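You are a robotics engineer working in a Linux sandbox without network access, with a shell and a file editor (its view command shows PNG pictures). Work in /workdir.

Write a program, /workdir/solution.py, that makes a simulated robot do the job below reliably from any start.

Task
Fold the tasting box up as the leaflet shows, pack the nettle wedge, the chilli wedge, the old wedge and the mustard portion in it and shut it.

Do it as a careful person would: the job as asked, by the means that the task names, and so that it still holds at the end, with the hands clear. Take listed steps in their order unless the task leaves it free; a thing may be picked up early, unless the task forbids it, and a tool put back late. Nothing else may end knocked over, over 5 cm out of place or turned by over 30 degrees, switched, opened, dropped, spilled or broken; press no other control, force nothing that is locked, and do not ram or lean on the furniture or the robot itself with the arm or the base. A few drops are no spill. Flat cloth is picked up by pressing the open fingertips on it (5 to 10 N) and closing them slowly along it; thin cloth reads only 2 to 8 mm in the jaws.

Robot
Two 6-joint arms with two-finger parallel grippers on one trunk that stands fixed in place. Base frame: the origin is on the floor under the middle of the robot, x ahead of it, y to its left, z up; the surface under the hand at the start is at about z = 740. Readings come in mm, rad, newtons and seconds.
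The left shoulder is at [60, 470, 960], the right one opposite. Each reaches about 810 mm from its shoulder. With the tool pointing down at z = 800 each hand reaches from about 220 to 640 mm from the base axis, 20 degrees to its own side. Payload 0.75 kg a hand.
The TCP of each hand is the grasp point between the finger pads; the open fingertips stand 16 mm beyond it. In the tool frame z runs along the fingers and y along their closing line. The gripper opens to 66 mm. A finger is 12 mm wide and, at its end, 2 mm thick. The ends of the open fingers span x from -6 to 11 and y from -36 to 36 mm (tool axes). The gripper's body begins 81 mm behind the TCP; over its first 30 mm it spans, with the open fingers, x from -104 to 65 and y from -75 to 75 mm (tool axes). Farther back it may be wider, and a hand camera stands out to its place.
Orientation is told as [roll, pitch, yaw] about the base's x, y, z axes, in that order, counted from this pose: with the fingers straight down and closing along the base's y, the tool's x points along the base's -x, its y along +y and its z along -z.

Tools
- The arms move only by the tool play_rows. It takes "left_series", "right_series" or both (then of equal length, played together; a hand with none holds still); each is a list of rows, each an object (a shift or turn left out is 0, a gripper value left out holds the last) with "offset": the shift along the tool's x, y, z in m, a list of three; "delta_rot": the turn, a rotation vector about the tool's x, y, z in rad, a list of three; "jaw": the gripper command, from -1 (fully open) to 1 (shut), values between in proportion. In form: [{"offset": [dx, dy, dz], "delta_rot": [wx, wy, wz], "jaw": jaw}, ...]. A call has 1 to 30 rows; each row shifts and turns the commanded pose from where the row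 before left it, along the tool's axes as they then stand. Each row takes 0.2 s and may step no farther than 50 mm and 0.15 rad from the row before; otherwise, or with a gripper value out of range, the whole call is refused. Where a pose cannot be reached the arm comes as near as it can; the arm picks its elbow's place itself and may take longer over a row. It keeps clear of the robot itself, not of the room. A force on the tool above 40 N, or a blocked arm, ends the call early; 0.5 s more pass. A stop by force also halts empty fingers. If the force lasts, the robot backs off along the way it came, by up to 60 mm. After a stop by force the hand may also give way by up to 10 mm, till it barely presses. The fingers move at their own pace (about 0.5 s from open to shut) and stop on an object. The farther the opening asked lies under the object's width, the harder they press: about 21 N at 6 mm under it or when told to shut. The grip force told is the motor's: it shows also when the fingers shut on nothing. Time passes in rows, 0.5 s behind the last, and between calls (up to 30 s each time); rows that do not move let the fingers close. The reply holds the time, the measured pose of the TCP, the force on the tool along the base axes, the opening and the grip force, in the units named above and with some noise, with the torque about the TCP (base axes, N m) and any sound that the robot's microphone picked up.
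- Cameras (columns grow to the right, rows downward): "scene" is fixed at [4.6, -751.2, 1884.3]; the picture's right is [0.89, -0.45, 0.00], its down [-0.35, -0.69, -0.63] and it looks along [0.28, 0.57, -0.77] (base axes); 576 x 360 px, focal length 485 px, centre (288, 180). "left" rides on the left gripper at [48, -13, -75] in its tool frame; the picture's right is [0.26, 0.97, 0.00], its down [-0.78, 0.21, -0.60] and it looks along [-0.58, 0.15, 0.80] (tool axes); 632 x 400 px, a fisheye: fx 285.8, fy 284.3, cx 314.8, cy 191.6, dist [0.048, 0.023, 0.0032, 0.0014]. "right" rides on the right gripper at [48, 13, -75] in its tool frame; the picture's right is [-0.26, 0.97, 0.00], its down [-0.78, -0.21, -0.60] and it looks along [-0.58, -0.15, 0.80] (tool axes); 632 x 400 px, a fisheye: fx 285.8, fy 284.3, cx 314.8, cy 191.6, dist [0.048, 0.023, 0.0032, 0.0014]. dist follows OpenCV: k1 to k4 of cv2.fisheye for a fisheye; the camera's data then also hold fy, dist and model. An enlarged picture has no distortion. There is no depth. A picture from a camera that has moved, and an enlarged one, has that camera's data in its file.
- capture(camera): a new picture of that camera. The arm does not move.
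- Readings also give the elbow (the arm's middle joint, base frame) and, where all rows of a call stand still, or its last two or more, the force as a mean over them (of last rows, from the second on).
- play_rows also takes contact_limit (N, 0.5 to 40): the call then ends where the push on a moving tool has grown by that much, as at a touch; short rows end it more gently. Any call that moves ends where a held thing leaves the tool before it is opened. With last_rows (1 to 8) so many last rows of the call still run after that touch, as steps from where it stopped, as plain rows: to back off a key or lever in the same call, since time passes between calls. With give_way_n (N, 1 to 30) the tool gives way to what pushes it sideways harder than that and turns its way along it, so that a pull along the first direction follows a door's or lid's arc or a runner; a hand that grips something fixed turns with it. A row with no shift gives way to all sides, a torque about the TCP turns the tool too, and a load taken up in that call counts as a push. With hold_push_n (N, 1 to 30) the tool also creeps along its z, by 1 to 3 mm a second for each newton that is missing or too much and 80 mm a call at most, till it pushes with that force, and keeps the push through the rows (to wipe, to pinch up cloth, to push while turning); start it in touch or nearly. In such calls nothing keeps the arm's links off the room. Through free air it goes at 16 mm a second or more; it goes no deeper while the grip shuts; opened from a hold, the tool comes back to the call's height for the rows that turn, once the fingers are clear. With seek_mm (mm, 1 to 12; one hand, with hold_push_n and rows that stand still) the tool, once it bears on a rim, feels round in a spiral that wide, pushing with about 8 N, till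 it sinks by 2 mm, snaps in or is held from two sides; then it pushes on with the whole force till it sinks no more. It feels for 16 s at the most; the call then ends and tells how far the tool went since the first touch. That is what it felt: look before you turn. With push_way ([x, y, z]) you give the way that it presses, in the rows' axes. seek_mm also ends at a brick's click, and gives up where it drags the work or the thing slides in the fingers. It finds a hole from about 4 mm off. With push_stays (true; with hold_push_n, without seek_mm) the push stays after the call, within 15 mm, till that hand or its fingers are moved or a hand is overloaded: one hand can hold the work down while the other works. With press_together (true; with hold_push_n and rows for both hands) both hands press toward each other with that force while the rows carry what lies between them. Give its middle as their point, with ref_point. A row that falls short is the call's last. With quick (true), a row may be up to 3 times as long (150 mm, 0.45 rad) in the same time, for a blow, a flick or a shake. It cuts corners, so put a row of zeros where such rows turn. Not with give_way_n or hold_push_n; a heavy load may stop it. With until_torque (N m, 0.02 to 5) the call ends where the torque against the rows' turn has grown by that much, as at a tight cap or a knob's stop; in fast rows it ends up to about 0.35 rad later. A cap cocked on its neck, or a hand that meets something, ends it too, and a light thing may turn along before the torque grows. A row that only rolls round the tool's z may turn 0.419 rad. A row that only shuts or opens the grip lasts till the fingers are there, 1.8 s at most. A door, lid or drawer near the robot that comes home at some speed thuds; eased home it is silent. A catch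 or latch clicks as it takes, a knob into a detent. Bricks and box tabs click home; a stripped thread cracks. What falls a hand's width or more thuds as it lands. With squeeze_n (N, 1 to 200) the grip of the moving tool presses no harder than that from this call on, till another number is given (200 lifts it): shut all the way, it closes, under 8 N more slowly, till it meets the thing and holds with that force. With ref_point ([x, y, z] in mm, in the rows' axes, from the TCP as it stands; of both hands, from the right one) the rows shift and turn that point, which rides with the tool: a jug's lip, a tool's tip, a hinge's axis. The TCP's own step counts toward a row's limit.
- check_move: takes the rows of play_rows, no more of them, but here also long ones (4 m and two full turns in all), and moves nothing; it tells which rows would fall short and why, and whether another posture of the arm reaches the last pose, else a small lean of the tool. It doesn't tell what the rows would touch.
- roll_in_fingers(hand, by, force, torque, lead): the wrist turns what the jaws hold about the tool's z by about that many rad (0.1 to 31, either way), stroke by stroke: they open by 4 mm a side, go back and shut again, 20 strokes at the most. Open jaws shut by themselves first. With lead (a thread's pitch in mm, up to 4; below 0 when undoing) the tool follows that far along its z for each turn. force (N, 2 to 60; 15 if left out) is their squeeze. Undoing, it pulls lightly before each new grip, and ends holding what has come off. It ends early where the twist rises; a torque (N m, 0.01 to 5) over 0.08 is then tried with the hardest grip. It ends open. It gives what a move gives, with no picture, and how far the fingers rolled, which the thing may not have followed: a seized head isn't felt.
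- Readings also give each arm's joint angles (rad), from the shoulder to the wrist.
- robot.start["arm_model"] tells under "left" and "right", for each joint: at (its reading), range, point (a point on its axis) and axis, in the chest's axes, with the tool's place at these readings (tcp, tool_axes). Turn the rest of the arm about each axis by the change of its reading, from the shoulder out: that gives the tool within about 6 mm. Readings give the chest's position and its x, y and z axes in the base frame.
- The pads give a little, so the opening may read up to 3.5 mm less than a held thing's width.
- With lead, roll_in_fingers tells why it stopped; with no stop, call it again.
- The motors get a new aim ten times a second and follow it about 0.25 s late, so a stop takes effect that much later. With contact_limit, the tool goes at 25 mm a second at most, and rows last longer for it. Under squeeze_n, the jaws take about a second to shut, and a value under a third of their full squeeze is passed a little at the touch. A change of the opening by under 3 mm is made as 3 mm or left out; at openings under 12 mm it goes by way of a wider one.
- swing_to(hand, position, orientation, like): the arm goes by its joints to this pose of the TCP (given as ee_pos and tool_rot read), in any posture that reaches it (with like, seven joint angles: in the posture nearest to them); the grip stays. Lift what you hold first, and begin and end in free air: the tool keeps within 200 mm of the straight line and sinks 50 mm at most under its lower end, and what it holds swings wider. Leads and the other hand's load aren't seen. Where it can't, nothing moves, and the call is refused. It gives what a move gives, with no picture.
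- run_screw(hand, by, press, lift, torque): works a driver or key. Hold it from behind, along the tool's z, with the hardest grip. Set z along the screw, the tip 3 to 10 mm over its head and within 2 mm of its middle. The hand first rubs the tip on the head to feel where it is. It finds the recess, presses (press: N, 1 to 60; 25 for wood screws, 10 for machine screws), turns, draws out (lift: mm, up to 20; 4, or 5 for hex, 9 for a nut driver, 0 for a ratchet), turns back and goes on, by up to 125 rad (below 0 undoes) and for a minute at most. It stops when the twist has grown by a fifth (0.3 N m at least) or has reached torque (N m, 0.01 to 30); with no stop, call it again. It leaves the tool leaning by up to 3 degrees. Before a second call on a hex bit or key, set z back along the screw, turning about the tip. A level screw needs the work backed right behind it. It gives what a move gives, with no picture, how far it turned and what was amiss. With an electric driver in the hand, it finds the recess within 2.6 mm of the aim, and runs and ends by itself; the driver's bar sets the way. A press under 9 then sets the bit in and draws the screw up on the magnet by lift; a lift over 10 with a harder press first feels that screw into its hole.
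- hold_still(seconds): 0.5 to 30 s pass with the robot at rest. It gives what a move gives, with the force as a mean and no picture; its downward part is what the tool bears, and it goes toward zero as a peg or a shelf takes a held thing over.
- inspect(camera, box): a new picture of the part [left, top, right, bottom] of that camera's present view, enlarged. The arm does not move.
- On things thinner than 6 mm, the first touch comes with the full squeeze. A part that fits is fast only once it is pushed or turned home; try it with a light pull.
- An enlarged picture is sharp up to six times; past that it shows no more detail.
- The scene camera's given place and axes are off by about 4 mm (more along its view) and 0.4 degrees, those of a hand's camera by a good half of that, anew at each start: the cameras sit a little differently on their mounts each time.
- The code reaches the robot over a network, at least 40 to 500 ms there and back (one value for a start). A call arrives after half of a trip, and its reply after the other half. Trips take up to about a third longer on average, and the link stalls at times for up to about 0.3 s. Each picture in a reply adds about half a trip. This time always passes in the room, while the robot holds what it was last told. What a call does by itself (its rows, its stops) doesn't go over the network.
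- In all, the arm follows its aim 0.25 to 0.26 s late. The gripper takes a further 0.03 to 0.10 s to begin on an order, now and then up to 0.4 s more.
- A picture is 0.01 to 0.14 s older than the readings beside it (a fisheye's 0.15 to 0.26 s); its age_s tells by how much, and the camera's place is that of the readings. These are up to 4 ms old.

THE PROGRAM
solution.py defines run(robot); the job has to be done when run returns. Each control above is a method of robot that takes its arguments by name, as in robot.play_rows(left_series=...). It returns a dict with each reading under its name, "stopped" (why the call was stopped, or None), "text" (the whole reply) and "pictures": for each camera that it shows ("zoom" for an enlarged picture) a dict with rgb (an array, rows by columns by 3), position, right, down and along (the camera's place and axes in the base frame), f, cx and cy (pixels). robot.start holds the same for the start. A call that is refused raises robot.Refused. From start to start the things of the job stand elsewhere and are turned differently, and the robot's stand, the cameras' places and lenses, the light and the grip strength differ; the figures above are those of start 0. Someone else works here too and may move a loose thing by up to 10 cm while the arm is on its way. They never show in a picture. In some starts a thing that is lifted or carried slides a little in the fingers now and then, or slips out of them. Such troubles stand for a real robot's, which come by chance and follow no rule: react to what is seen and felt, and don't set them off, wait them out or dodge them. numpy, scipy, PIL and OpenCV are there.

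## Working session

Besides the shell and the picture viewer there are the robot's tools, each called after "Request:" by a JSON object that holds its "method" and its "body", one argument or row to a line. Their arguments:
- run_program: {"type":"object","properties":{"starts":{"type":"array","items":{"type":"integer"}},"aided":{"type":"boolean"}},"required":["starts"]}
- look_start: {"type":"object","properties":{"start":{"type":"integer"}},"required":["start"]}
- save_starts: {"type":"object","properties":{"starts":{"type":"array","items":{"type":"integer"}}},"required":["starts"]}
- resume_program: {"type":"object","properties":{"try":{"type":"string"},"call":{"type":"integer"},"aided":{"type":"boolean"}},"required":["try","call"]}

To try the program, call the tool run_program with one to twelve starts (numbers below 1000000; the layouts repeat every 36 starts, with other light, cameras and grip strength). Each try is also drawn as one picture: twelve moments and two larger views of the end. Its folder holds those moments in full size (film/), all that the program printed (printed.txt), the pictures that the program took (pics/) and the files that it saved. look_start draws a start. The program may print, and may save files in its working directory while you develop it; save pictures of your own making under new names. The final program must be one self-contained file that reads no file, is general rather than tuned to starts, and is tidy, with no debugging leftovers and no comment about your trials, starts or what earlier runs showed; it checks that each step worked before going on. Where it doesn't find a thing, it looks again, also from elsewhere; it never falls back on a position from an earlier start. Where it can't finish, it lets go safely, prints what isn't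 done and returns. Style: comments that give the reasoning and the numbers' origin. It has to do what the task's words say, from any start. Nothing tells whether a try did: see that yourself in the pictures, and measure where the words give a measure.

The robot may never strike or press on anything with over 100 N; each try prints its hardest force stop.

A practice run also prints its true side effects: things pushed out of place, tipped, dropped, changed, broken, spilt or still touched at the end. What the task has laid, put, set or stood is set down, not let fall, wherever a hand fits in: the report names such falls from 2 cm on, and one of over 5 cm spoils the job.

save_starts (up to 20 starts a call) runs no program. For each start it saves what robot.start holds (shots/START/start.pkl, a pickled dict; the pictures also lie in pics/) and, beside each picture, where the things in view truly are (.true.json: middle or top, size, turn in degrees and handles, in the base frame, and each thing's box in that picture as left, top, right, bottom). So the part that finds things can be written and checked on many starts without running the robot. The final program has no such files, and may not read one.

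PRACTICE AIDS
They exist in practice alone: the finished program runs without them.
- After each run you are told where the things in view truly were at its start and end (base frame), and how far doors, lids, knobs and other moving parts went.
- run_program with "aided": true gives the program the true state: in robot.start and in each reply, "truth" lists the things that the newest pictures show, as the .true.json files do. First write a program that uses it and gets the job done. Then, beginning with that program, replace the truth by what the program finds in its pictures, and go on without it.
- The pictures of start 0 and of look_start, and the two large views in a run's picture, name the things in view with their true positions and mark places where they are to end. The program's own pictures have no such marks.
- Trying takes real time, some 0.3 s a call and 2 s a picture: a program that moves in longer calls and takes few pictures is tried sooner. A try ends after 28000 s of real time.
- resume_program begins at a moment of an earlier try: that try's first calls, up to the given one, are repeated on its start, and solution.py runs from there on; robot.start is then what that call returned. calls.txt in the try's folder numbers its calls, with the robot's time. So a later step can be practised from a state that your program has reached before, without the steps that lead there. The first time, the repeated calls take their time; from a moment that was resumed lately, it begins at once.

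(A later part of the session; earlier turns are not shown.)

```bash
cd /workdir; cat dev/src/20_arm.py dev/src/50_robot.py
```

```text
# ---------------------------------------------------------------------------------------------
# The arms
# ---------------------------------------------------------------------------------------------

HANDS = ("left", "right")
OTHER = {"left": "right", "right": "left"}
TOOL_DOWN = np.diag([-1.0, 1.0, -1.0])      # the tool's axes at roll = pitch = yaw = 0
UPPER_ARM = vec(59.5, 0, 300)               # link lengths, from robot.start["arm_model"]
FOREARM, WRIST_TO_TCP = 300.0, 199.8
Q_MIN = vec(-3.054, -1.815, 0.035, -3.054, -1.833, -3.054)
Q_MAX = vec(3.054, 1.222, 3.107, 3.054, 2.199, 3.054)
TIP = vec(2.5, 0, 16)                       # middle of the shut fingertips, in the tool frame
# Each joint sags under the weight that it bears, and stops short of its command by its friction,
# which grows with that weight. The numbers are fitted to the joints' readings in free air; with
# them in the command, the tool's error falls from 8 mm to 1 mm.
WEIGHTS = vec(2.26 / 300, 4.66 / 300, 1.0)            # of elbow, wrist (per mm) and hand
SAG = rad([0, 0.13, 0.13, 0.45, 0.33, 0])             # per unit of their moment
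FRICTION, FRICTION_BY_SAG = rad([0.26, 0.16, 0.17, 0.07, 0.05, 0.31]), 0.47
STIFFNESS = 1000 * vec(90, 265, 240, 55, 100, 30)     # N mm per rad, from pressing on a table


def about_y(a):
    c, s = np.cos(a), np.sin(a)
    return np.array([[c, 0, s], [0, 1, 0], [-s, 0, c]])


def about_z(a):
    c, s = np.cos(a), np.sin(a)
    return np.array([[c, -s, 0], [s, c, 0], [0, 0, 1]])


class Arm:
    """Kinematics and state of one arm.

    `nominal` poses are those that the robot reads and is commanded in. True poses follow from
    them by `error`: six joint offsets, the pose of the arm's foot and that of its camera.
    """

    def __init__(self, name, start):
        self.name = name
        self.side = 1 if name == "left" else -1
        self.shoulder = vec(60, 470 * self.side, 960)
        self.signs = vec(-self.side, 1, 1, -self.side, 1, -self.side)
        self.error = np.zeros(18)
        self.read(start)
        self.mount = inverse(self.nominal(self.q)) @ camera_pose(start["pictures"][name])
        self.bias = np.zeros(6)             # what the command has to make up for besides sag
        self.jaw = 66.0
        self.restart(self.nominal(self.q), self.q)

    def restart(self, command, aim):
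        self.command = command              # the pose that the robot adds the next row to
        self.aim = aim                      # where the joints are meant to be
        self.push = np.zeros(3)             # the force that the fingertips are meant to push with
        self.strain = np.zeros(6)           # how far the command lies beyond the aim for that
        self.way = np.zeros(6)              # the way each joint last went, -1 to 1

    def read(self, reply):
        name = self.name
        R = Rotation.from_euler("xyz", reply[name + "_tool_rot"]).as_matrix() @ TOOL_DOWN
        joints = np.array(reply[name + "_joint angles"])[[0, 1, 3, 4, 5, 6]] * self.signs
        # The pose is read more finely than the joints, but fixes them badly near a singularity.
        q = self.joints_for(pose(reply[name + "_ee_pos"], R), joints)
        self.q = q if q is not None and np.abs(q - joints).max() < 0.005 else joints
        self.width = reply[name + "_gripper_width"]

    def links(self, q):
        """Elbow, wrist and the tool's axes."""
        A = about_z(q[0]) @ about_y(q[1])
        B = A @ about_y(q[2])
        elbow = self.shoulder + A @ UPPER_ARM
        return elbow, elbow + B[:, 2] * FOREARM, B @ about_z(q[3]) @ about_y(q[4]) @ about_z(q[5])

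    def nominal(self, q):
        _, wrist, R = self.links(q)
        return pose(wrist + R[:, 2] * WRIST_TO_TCP, R)

    def joints_for(self, T, near):
        """Elbow-up joints for a nominal pose, the wrist as near as can be to `near`."""
        w = T[:3, 3] - WRIST_TO_TCP * T[:3, 2] - self.shoulder
        upper, crook = np.linalg.norm(UPPER_ARM), np.arctan2(UPPER_ARM[0], UPPER_ARM[2])
        c = (w @ w - upper ** 2 - FOREARM ** 2) / (2 * upper * FOREARM)
        if abs(c) > 1:
            return None
        bend = np.arccos(c)
        q1 = np.arctan2(w[1], w[0])
        q2 = (np.arctan2(np.hypot(w[0], w[1]), w[2]) - crook
              - np.arctan2(FOREARM * np.sin(bend), upper + FOREARM * c))
        q3 = bend + crook
        M = (about_z(q1) @ about_y(q2 + q3)).T @ T[:3, :3]
        both = [vec(q1, q2, q3, np.arctan2(s * M[1, 2], s * M[0, 2]),
                    s * np.arccos(np.clip(M[2, 2], -1, 1)), np.arctan2(s * M[2, 1], -s * M[2, 0]))
                for s in (1, -1)]
        return both[0] if near is None else min(both, key=lambda q: np.abs(q - near).sum())

    def tool(self, q=None, error=None):
        """The tool's true pose."""
        e = self.error if error is None else error
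        return small(e[6:12], self.shoulder) @ self.nominal((self.q if q is None else q) + rad(e[:6]))

    def camera(self, q, error=None):
        e = self.error if error is None else error
        return self.tool(q, e) @ self.mount @ small(e[12:])

    def tip(self):
        return apply(self.tool(), TIP)

    def solve(self, T, near=None):
        """The joints, as they are read, that put the tool truly at T; None if there are none."""
        offsets = rad(self.error[:6])
        q = self.joints_for(inverse(small(self.error[6:12], self.shoulder)) @ T,
                            None if near is None else near + offsets)
        if q is None:
            return None
        q = q - offsets
        # With the elbow straighter than 0.2 rad, the allowance for friction would be out of reach.
        fits = (q > Q_MIN + 0.03).all() and (q < Q_MAX - 0.03).all() and q[2] > 0.4
        return q if fits else None

    def loads(self, q, push):
        """How far the joints give under the arm's weight, and under a push of the fingertips."""
        def energies(q):
            elbow, wrist, R = self.links(q)
            tip = wrist + R @ (TIP + UP * WRIST_TO_TCP)
            return vec(WEIGHTS @ (elbow[2], wrist[2], R[2, 2]), tip @ push)

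        slopes = (np.array([energies(q + d) for d in np.eye(6) * 1e-4]) - energies(q)) / 1e-4
        return slopes[:, 0] * SAG, slopes[:, 1] / STIFFNESS

    def idle(self, q):
        """The command that keeps the joints at q, with no push."""
        return self.nominal(q + self.loads(q, NONE)[0] + self.bias)

    def row(self, q, jaw=None, push=None):
        """The row that takes the joints to q, and pushes there. It moves the book-keeping on."""
        self.push = np.zeros(3) if push is None else push
        sag, strain = self.loads(q, self.push)
        self.way = np.clip(self.way + (q + strain - self.aim - self.strain) / rad(0.08), -1, 1)
        self.aim, self.strain = q, strain
        friction = FRICTION + FRICTION_BY_SAG * np.abs(sag + strain)
        command = self.nominal(q + sag + strain + friction * self.way + self.bias)
        # A row may be 50 mm and 0.15 rad long; the next one makes up for what is cut off.
        command = between(self.command, command, 1 / max(1, *np.divide(gap(self.command, command), (49, 0.147))))
        step = inverse(self.command) @ command
        self.command = command
        row = {"offset": (step[:3, 3] / 1000).tolist(), "delta_rot": turn_of(step[:3, :3]).tolist()}
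        if jaw is not None and jaw != self.jaw:
            self.jaw = jaw
            row["jaw"] = float(np.clip(1 - jaw / 33, -1, 1))
        return row


# ---------------------------------------------------------------------------------------------
# Moving and looking
# ---------------------------------------------------------------------------------------------

def hand_axes(lean=(0, 0), roll=0.0):
    """The tool's axes, with its body leaning toward x and y by so many degrees. At a roll of 0
    the jaws close along y and the bulky camera mount sticks out toward x; at 90, toward y."""
    return turn(rad([-lean[1], lean[0], 0])) @ about_z(rad(roll)) @ TOOL_DOWN


def tip_at(point, R, tip=TIP):
    """The tool's pose that puts a point of the fingers at a point."""
    return pose(np.asarray(point, float) - R @ tip, R)


def raised(T, height):
    return pose(UP * height) @ T


def backed(T, distance):
    """The pose T, drawn back along the fingers."""
    return T @ pose(-UP * distance)


class Rig:
    """The robot, with its errors taken out."""

    def __init__(self, robot):
        self.robot = robot
        self.arms = {hand: Arm(hand, robot.start) for hand in HANDS}
        self.scene_picture = robot.start["pictures"]["scene"]
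        self.scene = camera_pose(self.scene_picture)
        views = {name: View(picture, camera_pose(picture)) for name, picture in robot.start["pictures"].items()}
        self.usual = {name: (view.cast, view.table_light) for name, view in views.items()}
        self.time, self.clicks = 0.0, 0
        self.adrift = set()         # the hands whose command is only roughly known

    def note(self, reply):
        for arm in self.arms.values():
            arm.read(reply)
        self.time = reply["time_s"]
        self.clicks += sum(line.count("click") for line in reply["text"].splitlines() if line.startswith("heard"))
        return reply

    def swing(self, hand, q):
        """Go to the joints q through free air. Afterwards the robot's own command is known exactly."""
        arm = self.arms[hand]
        goal = arm.idle(q)
        angles = Rotation.from_matrix(goal[:3, :3] @ TOOL_DOWN).as_euler("xyz")
        like = np.insert(q * arm.signs, 2, 0.0)
        self.note(self.robot.swing_to(hand=hand, position=goal[:3, 3].tolist(),
                                      orientation=angles.tolist(), like=like.tolist()))
        arm.restart(goal, q)
        self.adrift.discard(hand)

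    def anchor(self, hand):
        """A stop leaves a hand's command somewhere near its measured pose, so it is set anew.
        The robot refuses that while the hands are close together."""
        arm = self.arms[hand]
        try:
            self.swing(hand, arm.q)
        except self.robot.Refused:
            arm.restart(arm.idle(arm.q), arm.q)
            self.adrift.add(hand)

    def play(self, tracks, carrying=False, **options):
        """Play one track of (joints, jaw, push) for each hand named; a shorter one waits at its end."""
        stops = 0
        while True:
            count = max(len(track) for track in tracks.values())
            tracks = {hand: track + track[-1:] * (count - len(track)) for hand, track in tracks.items()}
            series = {hand + "_series": [self.arms[hand].row(*step) for step in track[:30]]
                      for hand, track in tracks.items()}
            reply = self.note(self.robot.play_rows(**series, **options))
            why = reply["stopped"] or "".join(str(reply[key]) for key in reply if "out of reach" in key)
            if not why and count <= 30:
                return reply
            if not why:
                tracks = {hand: track[30:] for hand, track in tracks.items()}
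                continue
            held = {hand: [(arm.aim, None, arm.push)] for hand, arm in self.arms.items()}
            for hand, arm in self.arms.items():
                arm.jaw = None
                self.anchor(hand)
            # Card that gives way between the jaws is taken for a thing that has dropped out.
            stops += 1
            if carrying or "left the tool" not in why or stops > 8:
                raise Stopped(why)
            row = int(re.search(r"row (\d+)", why).group(1)) - 1
            rest = {**held, **{hand: track[row:] for hand, track in tracks.items()}}
            tracks = {hand: [(self.arms[hand].q, None, track[0][2] * share) for share in (0.35, 0.7)] + track
                      for hand, track in rest.items()}

    def track(self, hand, goals, step=30.0, jaw=None):
        """Joints along straight lines through the goals, `step` mm of the fingertips to a row.

        A goal is a pose, or a pose with the jaws' opening and the force to push with there.
        """
        arm = self.arms[hand]
        q, shift = arm.aim, pose(TIP)
        last, pushed, track = arm.tool(q) @ shift, arm.push, []
        for goal in goals:
            goal, opening, push = goal if isinstance(goal, tuple) else (goal, jaw, np.zeros(3))
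            goal = goal @ shift
            distance, angle = gap(last, goal)
            count = int(np.ceil(max(distance / step, angle / 0.11, np.linalg.norm(push - pushed) / 4, 1)))
            for s in np.arange(1, count + 1) / count:
                before, q = q, arm.solve(between(last, goal, s) @ inverse(shift), q)
                if q is None:
                    raise Trouble(f"the {hand} hand cannot reach {np.round(goal[:3, 3])}")
                # With the wrist nearly straight, a short step can be a long way for its joints.
                parts = int(np.abs(q - before).max() / 0.2) + 1
                track += [(before + (q - before) * (i + 1) / parts, opening, pushed + s * (push - pushed))
                          for i in range(parts)]
            last, pushed = goal, push
        return track

    def joint_track(self, hand, poses, jaw=None):
        """Joints moving evenly through the poses: for free air, where it never meets a limit."""
        arm = self.arms[hand]
        last, track = arm.aim, []
        for goal in poses:
            q = arm.solve(goal)
            if q is None:
                raise Trouble(f"the {hand} hand cannot reach {np.round(goal[:3, 3])}")
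            way = [arm.nominal(last + (q - last) * s) for s in np.linspace(0, 1, 13)]
            distance, angle = 12 * np.max([gap(a, b) for a, b in zip(way, way[1:])], 0)
            count = max(1, int(np.ceil(max(distance / 35, angle / 0.11, np.abs(q - last).max() / 0.15))))
            track += [(last + (q - last) * (i + 1) / count, jaw, NONE) for i in range(count)]
            last = q
        return track

    def travel(self, hand, *poses, jaw=None):
        return self.play({hand: self.joint_track(hand, poses, jaw)})

    def go(self, hand, *poses, step=30.0, jaw=None, **options):
        return self.play({hand: self.track(hand, poses, step, jaw)}, **options)

    def go_both(self, left, right, step=30.0):
        return self.play({"left": self.track("left", left, step), "right": self.track("right", right, step)})

    def settle(self, hand, within=1.0, tries=4):
        """In free air, close in on the pose last aimed at, and learn the sag from what is left."""
        arm = self.arms[hand]
        for _ in range(tries):
            if np.linalg.norm(arm.tip() - apply(arm.tool(arm.aim), TIP)) < within:
                break
            miss = arm.aim - arm.q
            # A joint that has to go on the way it came only needs a little more command; one that
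            # has to go back has to cross its whole band of friction.
            arm.way = np.where(np.abs(miss) > rad(0.1), np.sign(miss), arm.way)
            arm.bias = np.clip(arm.bias + 0.5 * miss, -rad(1), rad(1))
            self.play({hand: [(arm.aim, None, NONE)] * 2})

    def back_off(self):
        """Open both hands a little, and draw them back along their fingers."""
        for hand, arm in self.arms.items():
            T, wide = arm.tool(), min(arm.width + 20, 66)
            self.play({hand: [(arm.q, wide, NONE)] * 4}, squeeze_n=200)
            for way_out in (backed(T, 70), backed(T, 35), raised(T, 50)):
                if arm.solve(way_out) is not None:
                    self.travel(hand, way_out)
                    break

    def look(self, *hands):
        """Views from the hands' cameras, once the arms are at rest."""
        for hand in sorted(self.adrift):
            self.anchor(hand)
        self.note(self.robot.hold_still(seconds=0.5))
        return [View(self.robot.capture(camera=arm.name)["pictures"][arm.name], arm.camera(arm.q),
                     arm.mount, self.usual[arm.name]) for arm in map(self.arms.get, hands)]

    def overview(self, points=None):
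        """A view from the scene camera, enlarged to the points if there are any."""
        if points is None:
            return View(self.robot.capture(camera="scene")["pictures"]["scene"], self.scene, usual=self.usual["scene"])
        px = View(self.scene_picture, self.scene).project(np.asarray(points))
        size = self.scene_picture["rgb"].shape[1::-1]
        low = np.clip(px.min(0) - 9, 0, np.subtract(size, 40))
        high = np.clip(px.max(0) + 9, low + 40, size)
        reply = self.robot.inspect(camera="scene", box=[int(v) for v in (*low, *high)])
        return View(reply["pictures"]["zoom"], self.scene, usual=self.usual["scene"])

    def rest_pose(self, hand):
        """High up on the hand's own side, out of the scene camera's way."""
        return tip_at((330, 400 * self.arms[hand].side, 960), TOOL_DOWN)

    def rest(self):
        self.play({hand: self.joint_track(hand, [self.rest_pose(hand)]) for hand in HANDS})

    def make_way(self, hand):
        """Take the other hand out of the middle."""
        other = OTHER[hand]
        if abs(self.arms[other].tip()[1]) < 300:
            self.travel(other, self.rest_pose(other))

    def calibration_poses(self, hand, blank):
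        """Poses over the blank that move every joint and keep much of the outline in view."""
        arm = self.arms[hand]
        middle = apply(blank, (0, 40 if hand == "left" else -190, 0))
        poses = []
        # Tips' shift out from the robot and toward the hand's side, height, tilt toward the
        # other side, tilt away from the robot, and roll of the hand (degrees).
        for out, aside, height, across, away, roll in (
                (-70, 30, 190, 0, -15, 0), (-20, 60, 150, 35, -15, 30), (-60, 40, 110, 45, 0, 80),
                (10, 20, 130, 35, 10, 110), (-30, 20, 170, 10, 10, 60), (-90, -60, 120, 20, -20, 20),
                (-60, -40, 90, 35, -10, -35), (-20, -20, 140, 30, 10, -90), (-90, 50, 100, 5, -25, -30)):
            point = middle + (out, aside * arm.side, height)
            point[0] = np.clip(point[0], 310, 470)
            R = turn(rad([-across * arm.side, -away, 0])) @ about_z(rad(roll) * arm.side) @ TOOL_DOWN
            for _ in range(12):
                q = arm.solve(tip_at(point, R))
                if q is not None and q[2] > 0.6:
                    poses.append(tip_at(point, R))
                    break
                point += 15 * unit((arm.shoulder - point) * (1, 1, 0))
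        return poses

    def close_ups(self, shape):
        """Two enlarged scene views, one of each half of the box."""
        corners = shape.corners()
        v = apply(inverse(shape.frame), corners)[:, 1]
        return [self.overview(part) for part in (corners[v > -160], corners[v < -90])]

    def find(self, shape, turns=60):
        """The box, wherever it may be, from the scene camera."""
        score, shape = search(self.overview(), shape, turns)
        if score < 0.35:
            raise Trouble("the box is not to be seen")
        return refine(self.close_ups(shape), shape, {}, (24, 12, 6, 3, 3))

    def learn_errors(self, views, blank):
        """Fit the errors to (hand, joints, view) of the blank; gives the blank, or None if too few
        views fit. Those that were too far off to be matched get their chance in a second round."""
        given = camera_pose(self.scene_picture)
        for _ in range(2):
            shots = [(hand, q, lock_on(view, blank)) for hand, q, view in views]
            shots = [shot for shot in shots if shot[2] is not None]
            if shots:
                misfit, _, place = adjust(self.arms, shots, given, blank.place)
                shots = [shot for shot, pixels in zip(shots, misfit) if pixels < 0.8]
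            if not shots:
                return None
            _, self.scene, place = adjust(self.arms, shots, given, place)
            log('cal', len(shots), np.round(np.array(misfit) * 100), [np.round(a.error, 1) for a in self.arms.values()])
            blank = Shape(place)
            for hand, q, view in views:
                view.T = self.arms[hand].camera(q) if hand else self.scene
        return blank if all(sum(shot[0] == hand for shot in shots) >= 5 for hand in HANDS) else None

    def calibrate(self):
        """Learn the arms' and cameras' errors from views of the flat blank; gives its place."""
        for hand in HANDS:
            self.swing(hand, self.arms[hand].solve(self.rest_pose(hand)))
        for _ in range(3):
            self.scene = camera_pose(self.scene_picture)
            for arm in self.arms.values():
                arm.error = np.zeros(18)
            blank = self.find(Shape((400, 0, 0)))
            views = [(None, None, view) for view in self.close_ups(blank)]
            for hand, arm in self.arms.items():
                for T in self.calibration_poses(hand, blank.frame):
                    self.travel(hand, T)
                    view, = self.look(hand)
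                    views.append((hand, arm.q, view))
                self.travel(hand, self.rest_pose(hand))
            blank = self.learn_errors(views, blank)
            # The views only belong together if nobody has moved the blank meanwhile.
            if blank and np.abs((self.find(blank).place - blank.place) * (1, 1, 300)).max() < 2:
                return blank
        raise Trouble("the arms could not be calibrated on the blank")
```

```bash
cd /workdir; cat dev/src/10_base.py dev/src/70_job.py dev/src/80_run.py; sed -n 55,110p dev/src/90_dev.py; ls runs/122_start137 runs/122_start137/pics | head -30; ls runs/122_start137/pics | tail -30
```

```text
"""Fold the tasting box, pack it and shut it.

The arms and cameras are first calibrated on the outline of the flat blank. Then one hand holds
the card while the other folds it: sides, ears, front wall. The portions go in while the back wall
still lies flat, so that none has to be carried over a wall. The wings and the flap are creased
against the table, the back wall and lid are raised, and the flap is tucked in as the lid comes
down. After each move a model of hinged panels is fitted to pictures from both hands, and the
move is repeated until the model shows that it has worked.
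"""
import re
from contextlib import suppress
from itertools import product

import cv2
import numpy as np
from scipy.ndimage import map_coordinates
from scipy.spatial.transform import Rotation

TABLE = 740.0            # height of the table top (mm), from the task sheet
UP, NONE = np.array([0.0, 0.0, 1.0]), np.zeros(3)
rad, deg = np.radians, np.degrees


class Trouble(Exception):
    """A step did not work, and trying again would not help."""


class Stopped(Trouble):
    """The robot ended a move early."""


# ---------------------------------------------------------------------------------------------
# Poses are 4 x 4 matrices in mm.
# ---------------------------------------------------------------------------------------------

def vec(*a):
    return np.array(a, float)


def unit(v):
    v = np.asarray(v, float)
    return v / (np.linalg.norm(v, axis=-1, keepdims=True) + 1e-12)


def turn(w):
    """Rotation matrix of a rotation vector."""
    return cv2.Rodrigues(np.array(w, float))[0]


def turn_of(R):
    return Rotation.from_matrix(R).as_rotvec()


def pose(p=(0, 0, 0), R=None):
    T = np.eye(4)
    T[:3, 3] = p
    if R is not None:
        T[:3, :3] = R
    return T


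def inverse(T):
    return pose(-T[:3, :3].T @ T[:3, 3], T[:3, :3].T)


def apply(T, X):
    return np.asarray(X, float) @ T[:3, :3].T + T[:3, 3]


def about(point, w):
    """The turn by the rotation vector w about a point."""
    R = turn(w)
    return pose(point - R @ point, R)


def small(x, point=np.zeros(3)):
    """A correction of x[:3] mm and x[3:] degrees about a point."""
    return pose(x[:3]) @ about(point, rad(x[3:]))


def flat(x, y, yaw):
    """The frame of something that lies on the table."""
    return pose((x, y, TABLE), turn(UP * yaw))


def between(A, B, s):
    return pose(A[:3, 3] + s * (B[:3, 3] - A[:3, 3]),
                A[:3, :3] @ turn(s * turn_of(A[:3, :3].T @ B[:3, :3])))


def gap(A, B):
    """Distance (mm) and angle (rad) between two poses."""
    return (np.linalg.norm(A[:3, 3] - B[:3, 3]),
            np.linalg.norm(turn_of(A[:3, :3].T @ B[:3, :3])))


# ---------------------------------------------------------------------------------------------
# The job
# ---------------------------------------------------------------------------------------------

# The places of the box at which both hands reach all that a part of the work needs.
TRAY_PLACE, PACK_PLACE, LID_PLACE, SHUT_PLACE = vec(400, 60, 0), vec(350, 210, 0), vec(400, 150, 0), vec(385, 0, 0)
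LOCKED = {"top": 88, "inner": 92, "near front ear": 90, "far front ear": 90}


class Job:
    """The steps of the job. A crease springs back to 0.66 * (angle - 15) degrees, so each free
    panel is bent to about 155 degrees to stay square, and every step ends with a look at it."""

    def __init__(self, rig):
        self.rig = rig
        self.box = self.packer = self.place = None

    def attempt(self, act, *arguments):
        """Do something to the box, and take the hands off it whether that works or not."""
        try:
            act(*arguments)
            self.box.release()
        except Trouble as why:
            log('   STOPPED', why)
            self.box.holder = None
            self.rig.back_off()

    def until(self, done, act, tries, failure, guesses=({},), **ranges):
        """Act and look until a test passes. `ranges` are those of the creases that the act moves."""
        for count in range(tries):
            if done():
                return
            self.keep_within(16)
            self.attempt(act, count)
            self.box.see(guesses, **ranges)
        if not done():
            raise Trouble(failure)

    def astray(self):
        """How far the box, or a point 200 mm out on it, is from its place."""
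        return np.abs((self.box.shape.place - self.place) * (1, 1, 200)).max()

    def keep_within(self, margin):
        """Slide the box back to its place. Slides that keep falling short are aimed beyond it."""
        most = vec(12, 12, 0.06)
        for share in (0, 0, 0.7, 0.7, 0.7, 0.7):
            if self.astray() < margin:
                return
            self.attempt(self.box.slide, self.place, share * np.clip(self.place - self.box.shape.place, -most, most))
            self.box.see()
        # If it is only a little off, the work goes on: each move checks its own reach.
        if self.astray() > 25:
            raise Trouble("the box would not slide into place")

    def bring(self, place, middle, margin):
        self.place, self.box.middle = place, middle
        self.keep_within(margin)

    def for_arm(self, hand, place):
        """A place, shifted by the error of the foot of the arm whose reach it tests."""
        return place + np.r_[self.rig.arms[hand].error[6:8], 0]

    def swept(self, goal, angles):
        """The outlines that the box covers on its way to a place."""
        steps = [outlines(Shape(place, angles)) for place in np.linspace(self.box.shape.place, goal, 5)[1:]]
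        return [np.vstack(panel) for panel in zip(*steps)]

    def prepare(self):
        self.box = Folder(self.rig, self.rig.calibrate())
        self.packer = Packer(self.box)
        goal = self.for_arm("left", TRAY_PLACE)
        # The left hand lies low beyond the blank's end when it lifts the front wall.
        hand = apply(flat(*goal), [(u, v, 0) for u in (-30, 30) for v in (200, 262)])
        tray = apply(flat(*self.for_arm("left", PACK_PLACE)), PANELS["floor"].corners)
        self.packer.clear(self.swept(goal, {}) + [hand, tray])
        self.box.shape = self.rig.find(self.box.shape)
        self.bring(goal, 0, 5)

    def stand_up(self, name, hand, lift, push, top, least, **others):
        """Fold a side, wing or flap. `lift` and `push` are where to hold, and where along the crease to work."""
        box, pushed = self.box, []

        def fold(count):
            # The pushing pad is sure to catch an edge that stands at 11 degrees, and mostly one at 8.
            least_start = 20 if count - 1 in pushed else 11 if count < 3 else 8
            if box.angle(name) < least_start:
                box.hold(hand, lift[0], jaw=56, press=26)
                # The joints' friction falsifies the forces by some newtons, so each try takes others.
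                box.start_fold(name, lift[1], *((24, 9), (22, 12), (24, 4))[count % 3])
            else:
                pushed.append(count)
                box.hold(hand, push[0], press=24)
                box.push_over(name, push[1], top + 4 * (box.angle(name) > 45))

        self.until(lambda: box.angle(name) > least, fold, 14, f"the {name} would not stay up",
                   **{name: (-3, 110)}, **others)

    def sides(self):
        for where in ("far", "near"):
            self.stand_up(where + " side", "right", ((0, -15), 70), ((0, 22), 43), 152, 82,
                          **{f"{where} {end} ear": (-60, 20) for end in ("front", "back")})

    def ears(self):
        box, sides = self.box, {"far side": (70, 100), "near side": (70, 100)}
        # The back ears are bent farther and for longer: nothing pushes them square afterwards.
        for end, hand, spot, jaw, top, dwell in (("back", "left", (0, 50), 60, 163, 6),
                                                 ("front", "right", (0, -35), 50, 160, 1)):
            ears = [f"{where} {end} ear" for where in ("far", "near")]

            def fold(_):
                box.hold(hand, spot, jaw=jaw, tilt=22, press=22)
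                for ear in ears:
                    if box.angle(ear) < 70:
                        box.fold_ear(ear, top, dwell)
                for side in sides if end == "front" else ():
                    box.nudge(side)

            self.until(lambda: min(map(box.angle, ears)) > 70, fold, 3, f"the {end} ears would not stay in",
                       **sides, **dict.fromkeys(ears, (-40, 120)))

    def front(self):
        box, rig = self.box, self.rig

        def lift(_):
            box.hold("right", (0, -35), jaw=50, tilt=22)
            box.lift_edge("front", 109.5)

        def roll():
            clicks = rig.clicks
            box.hold("right", (0, -35), jaw=50, tilt=22)
            if box.roll_front():
                box.press_top()
            if rig.clicks > clicks:
                box.shape.angles.update(LOCKED, front=89.5)
                box.fixed = list(LOCKED)

        for _ in range(4):
            self.until(lambda: box.angle("front") > 6, lift, 10, "the front wall would not lift", front=(-3, 45))
            checkpoint(self, f'edge{_}')
            self.attempt(roll)
            if box.fixed:
                box.see(front=(40, 95))
            else:
                box.see([{"front": 6, "top": 0, "inner": 0}, {"front": 50, "top": 40, "inner": 10},
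                         {"front": 50, "top": 55, "inner": 50}], front=(-3, 70), top=(0, 70), inner=(0, 70))
            # A wall that is not locked springs back to 50 degrees; a locked one may read 10 too low.
            if box.fixed and box.angle("front") > 70:
                box.shape.angles["front"] = 89.5
                return
            box.fixed = []
        raise Trouble("the inner wall's tabs would not click home")

    def pack(self):
        goal = self.for_arm("left", PACK_PLACE)
        self.packer.clear(self.swept(goal, self.box.shape.angles))
        self.bring(goal, -110, 8)
        for name in PORTIONS:
            self.packer.pack(name)

    def wings(self):
        self.bring(self.for_arm("right", LID_PLACE), -225, 8)
        for where in ("far", "near"):
            self.stand_up(where + " wing", "left", ((0, -195), -280), ((0, -232), -255), 157, 85)
        # The flap is left short of square, so that it will spring against the front wall.
        self.stand_up("flap", "left", ((0, -195), 0), ((0, -240), 0), 125, 55)

    def shut(self):
        box = self.box

        def turned():
            return box.angle("back") + box.angle("lid")

        def lift(_):
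            box.pinch_front()
            box.tuck_ear(1)
            box.tuck_ear(-1)
            box.raise_lid()

        def close(count):
            if turned() < 166:
                box.push_lid()
                if not box.tuck_flap():
                    return
            box.press_lid(min(8 + 4 * count, 16))

        self.bring(SHUT_PLACE, -50, 10)
        checkpoint(self, 'back')
        self.until(lambda: turned() > 14, lift, 3, "the lid would not lift", back=(0, 60), lid=(-6, 40))
        checkpoint(self, 'raised')
        self.until(lambda: turned() > 174, close, 4, "the lid would not stay shut",
                   [{"back": 88, "lid": 92, "flap": 88}, {"back": 82, "lid": 58, "flap": 45},
                    {"back": 50, "lid": 52, "flap": 45}, {"back": 25, "lid": 0}],
                   back=(15, 90), lid=(-6, 96), flap=(0, 100))


def run(robot):
    rig = Rig(robot)
    job = Job(rig)
    steps = [("make room for the blank", job.prepare), ("fold the sides up", job.sides),
             ("fold the ears in", job.ears), ("lock the front wall", job.front),
             ("pack the portions", job.pack), ("fold the wings and the flap in", job.wings),
             ("shut the lid", job.shut)]
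    try:
        while steps:
            steps[0][1]()
            checkpoint(job, steps[0][1].__name__)
            del steps[0]
        print("The box is folded, packed and shut.")
    except Exception as why:
        log(traceback.format_exc()[-600:])
        print(f"Not done: {', '.join(name for name, _ in steps)} ({why}).")
    for retreat in [rig.back_off] * bool(steps) + [rig.rest]:
        try:
            retreat()
        except (Trouble, robot.Refused) as why:
            print(f"The hands could not be taken right out of the way ({why}).")
        for z0, z1 in ((8, 16), (-2, 8), (-15, -2), (-30, -15), (-45, -30), (-73, -45)):
            f = min(1, (16 - (0.6 * z0 + 0.4 * z1)) / 73); y = sorted((s * jaw / 2, s * (jaw / 2 + 2 + 25 * f)))
            b.append(('finger' if z1 > -40 else 'fbase', (-4 - 26 * f, y[0], z0), (10 + 20 * f, y[1], z1)))
    return [n for n, _, _ in b], np.array([l for _, l, _ in b], float), np.array([h for _, _, h in b], float)
_G = np.array([(a, b, c) for a in np.linspace(0, 1, 5) for b in np.linspace(0, 1, 5) for c in np.linspace(0, 1, 5) if sum(x in (0, 1) for x in (a, b, c)) >= 2])
def hand_points(jaw):
    n, lo, hi = hand_boxes(jaw); return np.repeat(n, len(_G)), (lo[:, None] + (hi - lo)[:, None] * _G).reshape(-1, 3)
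def to_hand(T, jaw, P):
    n, lo, hi = hand_boxes(jaw); Q = apply(inverse(T), P)[:, None]; d = np.maximum(lo - Q, Q - hi)
    return n, np.linalg.norm(np.maximum(d, 0), axis=2) + np.minimum(d.max(2), 0)
def panel_points(B, angles):
    M = folded(angles); names, P = [], []
    for k, p in PANELS.items():
        c = p.corners + UP * 1.4
        if abs((M[k][2, 2]) - 1) < 1e-3 and abs(M[k][2, 3]) < 1: continue
        e = np.vstack([np.linspace(a, b, int(np.linalg.norm(b - a) / 6) + 2) for a, b in zip(c, np.roll(c, -1, 0))])
        e = np.vstack([e] + [c.mean(0) + (e[::2] - c.mean(0)) * f for f in (0.75, 0.5, 0.25)])
        P.append(apply(B @ M[k], e)); names += [k] * len(e)
    return np.array(names), (np.vstack(P) if P else np.zeros((0, 3)))
def clearances(rig, state, B=None, angles=None):
    """state: hand -> (q, jaw, push)"""
    out = {}; T = {h: rig.arms[h].tool(state[h][0]) for h in HANDS}
    def put_(k, d): out[k] = min(out.get(k, 999), d)
    for h, o in (HANDS, HANDS[::-1]):
        n, P = hand_points(state[h][1]); P = apply(T[h], P)
        m, d = to_hand(T[o], state[o][1], P); i, j = np.unravel_index(d.argmin(), d.shape); put_(f'{h[0]}.{n[i]}-{o[0]}.{m[j]}', d.min())
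        body = n != 'finger'; i = P[body, 2].argmin(); put_(f'{h[0]}.{n[body][i]}-table', P[body, 2].min() - TABLE)
        a = rig.arms[h]; C = apply(a.nominal(state[h][0] + sum(a.loads(state[h][0], state[h][2]))), hand_points(state[h][1])[1])
        put_(f'{h[0]}-platform', np.maximum(C[:, 0] - 180, C[:, 2] - 840).min())
        d = (590 + 0.577 * (P[:, 2] - TABLE) - P[:, 0]) * 0.866 + 999 * (np.abs(P[:, 1]) > 340); put_(f'{h[0]}.{n[d.argmin()]}-leaflet', d.min())
        q = state[h][0]; m = deg(np.minimum(q - Q_MIN, Q_MAX - q)); put_(f'{h[0]}-q{m.argmin() + 1}', m.min()); put_(f'{h[0]}-singular', abs(deg(q[4])))
        put_(f'{h[0]}-reach', 606 - np.linalg.norm(a.links(state[h][0])[1] - a.shoulder))
        if angles:
            pn, PP = panel_points(B, angles)
            if len(PP):
                m, d = to_hand(T[h], state[h][1], PP); d = d[:, [k != 'finger' for k in m]]; m = [k for k in m if k != 'finger']
                i, j = np.unravel_index(d.argmin(), d.shape); put_(f'{h[0]}.{m[j]}-{pn[i]}', d.min())
    return out
WORST = {}
_play = Rig.play
def _checked(self, tracks, **options):
    if getattr(self, 'watch', True) and isinstance(self.robot, Tap):
        worst = {}; st_ = {h: (a.aim, a.width if a.jaw is None else a.jaw, a.push) for h, a in self.arms.items()}
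        B = truthB(self) if 'tasting box' in self.robot.truth else None; ang = true_angles(self) if B is not None else None
        if B is None: B, ang = getattr(self, 'devB', None), getattr(self, 'devang', None)
        for i in range(max(len(t) for t in tracks.values())):
            for h, t in tracks.items():
                s = t[min(i, len(t) - 1)]; st_[h] = (s[0], st_[h][1] if s[1] is None else s[1], s[2] if len(s) > 2 and s[2] is not None else np.zeros(3))
            for k, d in clearances(self, st_, B, ang).items(): worst[k] = min(worst.get(k, 999), d)
        for k, d in worst.items(): WORST[k] = min(WORST.get(k, 999), d)
        bad = {k: round(d) for k, d in worst.items() if d < (3 if 'finger' in k else 4 if '-q' in k or 'sing' in k else 10)}
        if bad and not getattr(self, 'mute', False) and bad != getattr(self, 'lastbad', None): print('   !! call', self.robot.n + 1, bad)
        self.lastbad = bad
    return _play(self, tracks, **options)
Rig.play = _checked
def shot(rig, hand, name=''):
runs/122_start137:
calls.txt
film
film.png
pics
printed.txt
solution.py

runs/122_start137/pics:
000_left.json
000_left.png
000_right.json
000_right.png
000_scene.json
000_scene.png
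003_scene.json
003_scene.png
004_zoom.json
004_zoom.png
005_zoom.json
005_zoom.png
006_zoom.json
006_zoom.png
007_zoom.json
007_zoom.png
011_left.json
011_left.png
015_left.json
015_left.png
018_left.json
665_right.json
665_right.png
679_left.json
679_left.png
680_right.json
680_right.png
684_left.json
684_left.png
690_left.json
690_left.png
701_left.json
701_left.png
702_right.json
702_right.png
706_left.json
706_left.png
709_left.json
709_left.png
710_right.json
710_right.png
714_right.json
714_right.png
722_right.json
722_right.png
726_left.json
726_left.png
727_right.json
727_right.png
731_right.json
731_right.png
```

```bash
cd /workdir; python3 - <<'E'
import json,glob,numpy as np
fs=sorted(glob.glob('runs/122_start137/pics/*.json'))
for f in fs[-42:]:
    d=json.load(open(f)); print(f.split('/')[-1], np.round(d['position']), np.round(d['along'],2), d.get('time_s',''))
print(d.keys())
E
ls runs/122_start137/film; sed -n 560,645p runs/122_start137/calls.txt | tr '\n' ';'
```

```text
530_left.json [220. 451. 934.] [ 0.73  0.06 -0.68] 
536_left.json [288. 485. 894.] [ 0.47 -0.36 -0.81] 
547_left.json [389. 452. 927.] [ 0.73  0.07 -0.68] 
550_left.json [392. 358. 927.] [ 0.49  0.54 -0.68] 
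553_left.json [386. 549. 924.] [ 0.61 -0.43 -0.66] 
556_left.json [ 321.  302. 1045.] [ 0.08 -0.79 -0.61] 
557_right.json [ 312. -100. 1048.] [ 0.15  0.79 -0.6 ] 
561_left.json [388. 451. 927.] [ 0.73  0.07 -0.68] 
570_left.json [429. 499. 894.] [ 0.38 -0.46 -0.8 ] 
581_left.json [359. 122. 931.] [ 0.55 -0.49 -0.68] 
584_left.json [293.  55. 930.] [ 0.73 -0.   -0.68] 
587_left.json [431. 188. 930.] [ 0.09 -0.74 -0.66] 
590_left.json [ 319.  303. 1047.] [ 0.07 -0.78 -0.62] 
591_right.json [ 311. -101. 1048.] [ 0.15  0.79 -0.6 ] 
596_left.json [359. 121. 931.] [ 0.54 -0.49 -0.68] 
599_left.json [330.  66. 930.] [ 0.73  0.05 -0.68] 
603_left.json [483.   8. 896.] [-0.12  0.59 -0.8 ] 
616_left.json [ 318.  303. 1047.] [ 0.07 -0.78 -0.62] 
617_right.json [ 311. -100. 1049.] [ 0.15  0.79 -0.6 ] 
621_left.json [281. 114. 930.] [ 0.46 -0.56 -0.68] 
626_left.json [343.  59. 897.] [ 0.08 -0.58 -0.81] 
643_left.json [ 318.  303. 1048.] [ 0.07 -0.79 -0.61] 
644_right.json [ 312. -100. 1047.] [ 0.15  0.79 -0.6 ] 
648_left.json [214. 320. 931.] [ 0.6  -0.41 -0.68] 
651_left.json [ 320.  302. 1049.] [ 0.07 -0.78 -0.62] 
652_right.json [ 311. -100. 1048.] [ 0.15  0.79 -0.6 ] 
656_right.json [ 442. -471.  930.] [ 0.74 -0.17 -0.65] 
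665_right.json [ 549. -447.  896.] [ 0.16 -0.57 -0.81] 
679_left.json [ 319.  302. 1048.] [ 0.07 -0.78 -0.62] 
680_right.json [ 312. -104. 1050.] [ 0.15  0.79 -0.6 ] 
684_left.json [281. 112. 930.] [ 0.46 -0.57 -0.68] 
690_left.json [341.  75. 897.] [ 0.07 -0.58 -0.81] 
701_left.json [ 319.  304. 1047.] [ 0.07 -0.78 -0.62] 
702_right.json [ 311. -100. 1048.] [ 0.15  0.79 -0.59] 
706_left.json [301. 241. 931.] [ 0.59 -0.42 -0.69] 
709_left.json [ 320.  304. 1048.] [ 0.07 -0.78 -0.62] 
710_right.json [ 313. -100. 1050.] [ 0.15  0.79 -0.6 ] 
714_right.json [ 180. -391.  932.] [ 0.73  0.22 -0.65] 
722_right.json [ 244. -338.  896.] [ 0.6  -0.13 -0.79] 
726_left.json [ 321.  304. 1046.] [ 0.07 -0.78 -0.62] 
727_right.json [ 314. -102. 1050.] [ 0.15  0.79 -0.6 ] 
731_right.json [ 181. -392.  932.] [ 0.73  0.23 -0.65] 
dict_keys(['position', 'right', 'down', 'along', 'f', 'cx', 'cy', 'fy', 'dist', 'model', 'age_s'])
00_0s.png
01_45s.png
02_81s.png
03_132s.png
04_240s.png
05_374s.png
06_519s.png
07_718s.png
08_886s.png
09_1101s.png
10_1286s.png
11_1512s.png
560 1267.7 s capture;561 1268.2 s capture;562 1272.6 s play_rows;563 1275.1 s play_rows;564 1276.5 s hold_still;565 1276.9 s capture;566 1279.9 s play_rows;567 1281.2 s play_rows;568 1282.5 s play_rows;569 1283.8 s hold_still;570 1284.2 s capture;571 1285.8 s play_rows;572 1287.1 s play_rows;573 1288.4 s play_rows;574 1289.9 s play_rows;575 1295.1 s play_rows;576 1302.0 s play_rows;577 1303.3 s play_rows;578 1304.5 s play_rows;579 1305.8 s play_rows;580 1307.1 s play_rows;581 1308.4 s play_rows;582 1310.9 s play_rows;583 1314.5 s play_rows;584 1318.4 s play_rows;585 1319.8 s hold_still;586 1320.2 s capture;587 1320.7 s capture;588 1325.0 s play_rows;589 1327.8 s play_rows;590 1329.2 s hold_still;591 1329.6 s capture;592 1334.9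 s play_rows;593 1336.3 s hold_still;594 1336.7 s capture;595 1337.3 s capture;596 1341.6 s play_rows;597 1345.7 s play_rows;598 1347.1 s hold_still;599 1347.6 s capture;600 1351.2 s play_rows;601 1352.5 s play_rows;602 1353.7 s play_rows;603 1355.0 s play_rows;604 1356.3 s play_rows;605 1357.6 s play_rows;606 1359.0 s hold_still;607 1359.3 s capture;608 1361.0 s play_rows;609 1362.3 s play_rows;610 1363.8 s play_rows;611 1369.0 s play_rows;612 1376.0 s play_rows;613 1379.0 s play_rows;614 1380.3 s play_rows;615 1381.7 s play_rows;616 1383.0 s play_rows;617 1385.5 s play_rows;618 1388.8 s play_rows;619 1392.7 s play_rows;620 1394.2 s hold_still;621 1394.6 s capture;622 1395.2 s capture;623 1399.5 s play_rows;624 1402.0 s play_rows;625 1403.4 s hold_still;626 1403.9 s capture;627 1406.9 s play_rows;628 1408.2 s play_rows;629 1409.5 s play_rows;630 1410.8 s play_rows;631 1412.2 s hold_still;632 1412.7 s capture;633 1414.3 s play_rows;634 1415.8 s play_rows;635 1421.0 s play_rows;636 1428.1 s play_rows;637 1429.4 s play_rows;638 1431.9 s play_rows;639 1435.2 s play_rows;640 1439.1 s play_rows;641 1440.5 s hold_still;642 1440.9 s capture;643 1441.4 s capture;644 1445.8 s play_rows;645 1448.6 s play_rows;
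```

View /workdir/runs/122_start137/film.png

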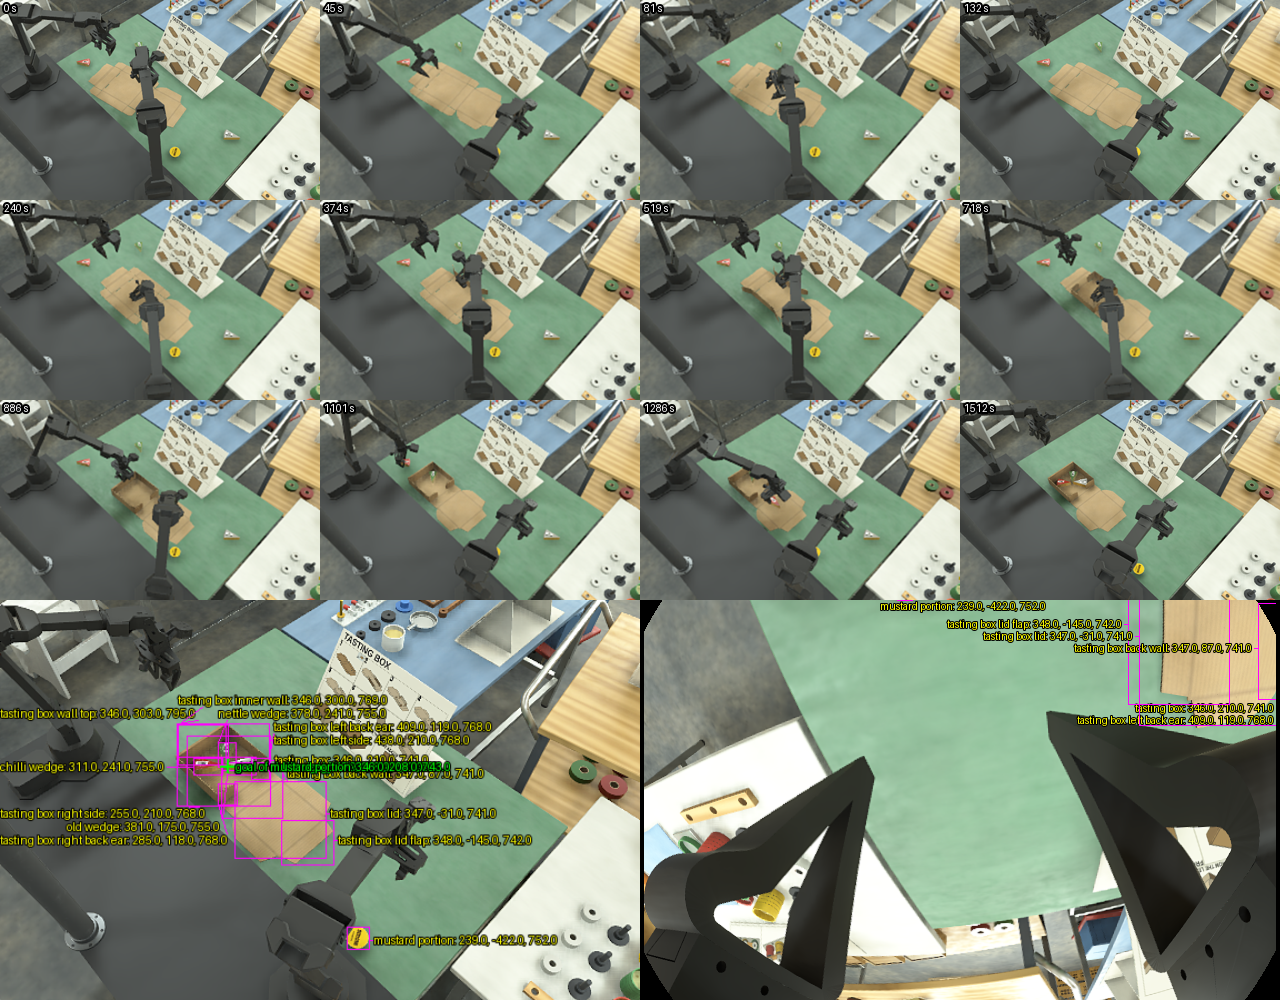

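```bash
cd /workdir; python3 - <<'E'
from PIL import Image
ims=[Image.open(f'runs/122_start137/pics/{n}_right.png') for n in (714,722,731)]
W=Image.new('RGB',(632*3,400))
for i,m in enumerate(ims): W.paste(m,(632*i,0))
W.save('/tmp/m137.png')
E
sed -n 30,56p dev/src/90_dev.py; cat dev/farsim.py; cat dev/load.py; cat dev/exp/e70.py; cat dev/exp/whole.py; cat dev/build.sh
```

```text
        def find_class(s, m, n): return globals()[n] if n in globals() and 'numpy' not in m else super().find_class(m, n)
    obj, n, extra = U(open(path, 'rb')).load(); rig = getattr(obj, 'rig', obj); rig.robot = Tap(robot); rig.robot.n = n; rig.mute = False; rig.adrift = getattr(rig, 'adrift', set()); rig.usual = getattr(rig, 'usual', dict.fromkeys(('left', 'right', 'scene'), (vec(0.05, 0), np.log(120))))
    for a in rig.arms.values():
        if not hasattr(a, 'strain'): a.strain = np.zeros(6)
        if not hasattr(a, 'bias'): a.bias = np.zeros(6)
        if not hasattr(a, 'push'): a.push = np.zeros(3)
    return obj, extra
SHORT = {'right side': 'nS', 'left side': 'fS', 'right front ear': 'nFE', 'left front ear': 'fFE', 'right back ear': 'nBE', 'left back ear': 'fBE', 'front wall': 'FW', 'wall top': 'WT', 'inner wall': 'IW', 'back wall': 'BW', 'lid': 'LID', 'right lid wing': 'nW', 'left lid wing': 'fW', 'lid flap': 'FL'}
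def tr(rig):
    t = rig.robot.truth; b = t.get('tasting box')
    return (f"box {b['centre']} {(b['yaw'])%360-180:.0f} t{b['tilt']} " if b else '') + ' '.join(f"{v}={t[k]['now']:.0f}" + ('' if t[k]['n'] == rig.robot.n else '?') for k, v in SHORT.items() if k in t and abs(t[k]['now']) > 0.5)
def snap(rig, name, B, lo=(-170, -200, 0), hi=(170, 230, 130)):
    pts = apply(B, [(a, b, c) for a in (lo[0], hi[0]) for b in (lo[1], hi[1]) for c in (lo[2], hi[2])])
    v = rig.overview(pts); im = np.clip(v.rgb[..., ::-1], 0, 255).astype('u1').copy()
    cv2.putText(im, name, (4, 16), 0, 0.55, (0, 255, 255), 1); cv2.imwrite(f'snap_{rig.robot.n:04d}.png', im)
    return v
def st(rig, hand, B, tag=''):
    a = rig.arms[hand]; Bi = inverse(B)
    print(tag, hand[0], 'aim', apply(Bi, apply(a.tool(a.aim), TIP)), 'tip', apply(Bi, a.tip()), 'w', a.width, 'F', B[:3, :3].T @ a.force, tr(rig))
TRUE = {'right side': 'near side', 'left side': 'far side', 'right front ear': 'near front ear', 'left front ear': 'far front ear', 'right back ear': 'near back ear', 'left back ear': 'far back ear', 'front wall': 'front', 'wall top': 'top', 'inner wall': 'inner', 'back wall': 'back', 'lid': 'lid', 'right lid wing': 'near wing', 'left lid wing': 'far wing', 'lid flap': 'flap'}
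def true_angles(rig):
    t = rig.robot.truth; return {v: t[k]['now'] for k, v in TRUE.items() if k in t}
def hand_boxes(jaw):
    b = [('rail', (-22, -75, -98), (22, 75, -73)), ('mount', (-118, -25, -138), (-25, 25, -95)), ('cam', (20, -30, -97), (65, 30, -70)), ('wrist', (-35, -40, -230), (35, 40, -98))]
    for s in (1, -1):
        for z0, z1 in ((8, 16), (-2, 8), (-15, -2), (-30, -15), (-45, -30), (-73, -45)):
            f = min(1, (16 - (0.6 * z0 + 0.4 * z1)) / 73); y = sorted((s * jaw / 2, s * (jaw / 2 + 2 + 25 * f)))
exec(open('/workdir/dev/packsim.py').read().split("if __name__")[0])
rng = np.random.default_rng(0)
f = Folder(rig, Shape(PACK_PLACE, ANG))
class Far(Sim):
    def take(s, hand, name, grip, opening): rig.arms[hand].width = 34; s.events.append('DRAG'); return True
for d in (580, 620, 660, 690, 710, 730, 745, 760):
    row = []
    for a in range(0, 360, 15):
        pk = Far(f); pk.events = []; pk.slips = 0; n = 'nettle wedge'; ang = rad(-20)
        pk.places = {n: vec(60 + d * np.cos(ang), 470 + d * np.sin(ang), ang + rad(a))}
        try:
            for _ in range(5):
                pk.set_aside(n, outlines(f.shape))
                if pk.events[-1] == 'cn': break
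        except Trouble: pk.events.append('X')
        row.append(''.join(e[0] for e in pk.events))
    print(d, ' '.join(f'{r:3}' for r in row))
import glob, pickle, sys
for f in sorted(glob.glob('/workdir/dev/src/*.py')): exec(open(f).read())
class _R:
    start = {}; Refused = Exception
def load_ck(path):
    return restore(_R, path)
Rig.watch = False
@guarded
def run(robot):
    tap = Tap(robot); rig = Rig(tap); box = Folder(rig, rig.calibrate()); pk = Packer(box)
    pk.places = {name: place for _, name, place in pk.survey()[::-1]}
    rng = np.random.default_rng(int(abs(robot.start['left_ee_pos'][0]) * 10))
    for name in PORTIONS[:2]:
        got = 0
        for trial in range(4):
          try:
            place = pk.locate(name); hand = hand_for(place); arm = rig.arms[hand]
            grips = [g for tilt in (0, 12, 24, 36) for g in pk.grips(name, place, tilt)]
            if not grips: print(name, 'no grip'); break
            spots = [vec(x, y * arm.side, 0) for x in range(400, 541, 20) for y in range(330, 500, 20)]
            spots.sort(key=lambda p: -min(min(np.linalg.norm((p - q)[:2]) for n, q in pk.places.items() if n != name), 170, clearance(footprint('', p), outlines(box.shape)) + 60) + rng.random() * 10)
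            goal = None
            for p in spots[:30]:
                for az, roll in rng.permutation(list(product((45, -45, 80, -80), (90, -90)))):
                    out = about_z(rad(az)) @ unit((p - arm.shoulder) * (1, 1, 0))
                    if min(np.linalg.norm((p - d * out - q)[:2]) for n, q in pk.places.items() if n != name for d in (50, 90, 130)) < 85: continue
                    R0 = about_z(np.arctan2(out[1], out[0]) + rad(roll)) @ TOOL_DOWN
                    T0 = tip_at(vec(*p[:2], TABLE + 120), R0); T = tip_at(vec(*p[:2], TABLE + 60), turn(np.cross(out, UP) * rad(72)) @ R0)
                    if goal is None and all(arm.solve(X) is not None for X in (T0, T, raised(T, 70))) and apply(T, MOUNT)[0] > 200: goal = (p, T0, T)
            if goal is None: print('no goal'); break
            if not pk.take(hand, name, *grips[0]): continue
            try:
                rig.go(hand, *[raised(grips[0][0], up) for up in range(1, 11)], raised(grips[0][0], 100), carrying=True)
                rig.travel(hand, goal[1], raised(goal[2], 70)); rig.go(hand, goal[2], step=15)
            except Trouble as why: print('lost', why)
            T = arm.tool(arm.aim)
            rig.go(hand, *[(T, 66, NONE)] * 4, (backed(T, 40), 66, NONE), raised(backed(T, 40), 100), squeeze_n=200)
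            pk.places[name] = arm.tip() * (1, 1, 0) + 40 * T[:3, 2] * (1, 1, 0)
            rig.overview(); print('DROPPED', name, dev_item(rig, name, hand), rig.robot.n)
            t0 = rig.robot.truth[name]['tilt']
            pk.places[name] = vec(*(rig.robot.truth[name]['centre'][:2] + rng.normal(0, 15, 2)), 0)
            pk.lay_flat(name)
            rig.look(hand); print('AFTER', name, dev_item(rig, name, hand))
            got += 60 < t0 < 120
            if got >= 2: break
          except Trouble as why: print('TROUBLE', why); rig.back_off(); break
        rig.rest()
_run = run
Rig.watch = False
def run(robot):
    tap = Tap(robot)
    try: _run(tap)
    finally:
        class R: robot = tap
        r = tap.capture(camera='scene'); print('END', r.get('time_s'), tap.n, tr(R))
#!/bin/bash
cd /workdir; cat dev/src/*.py $1 > solution.py; echo 'run = quiet(run)' >> solution.py; python3 -m py_compile solution.py
```

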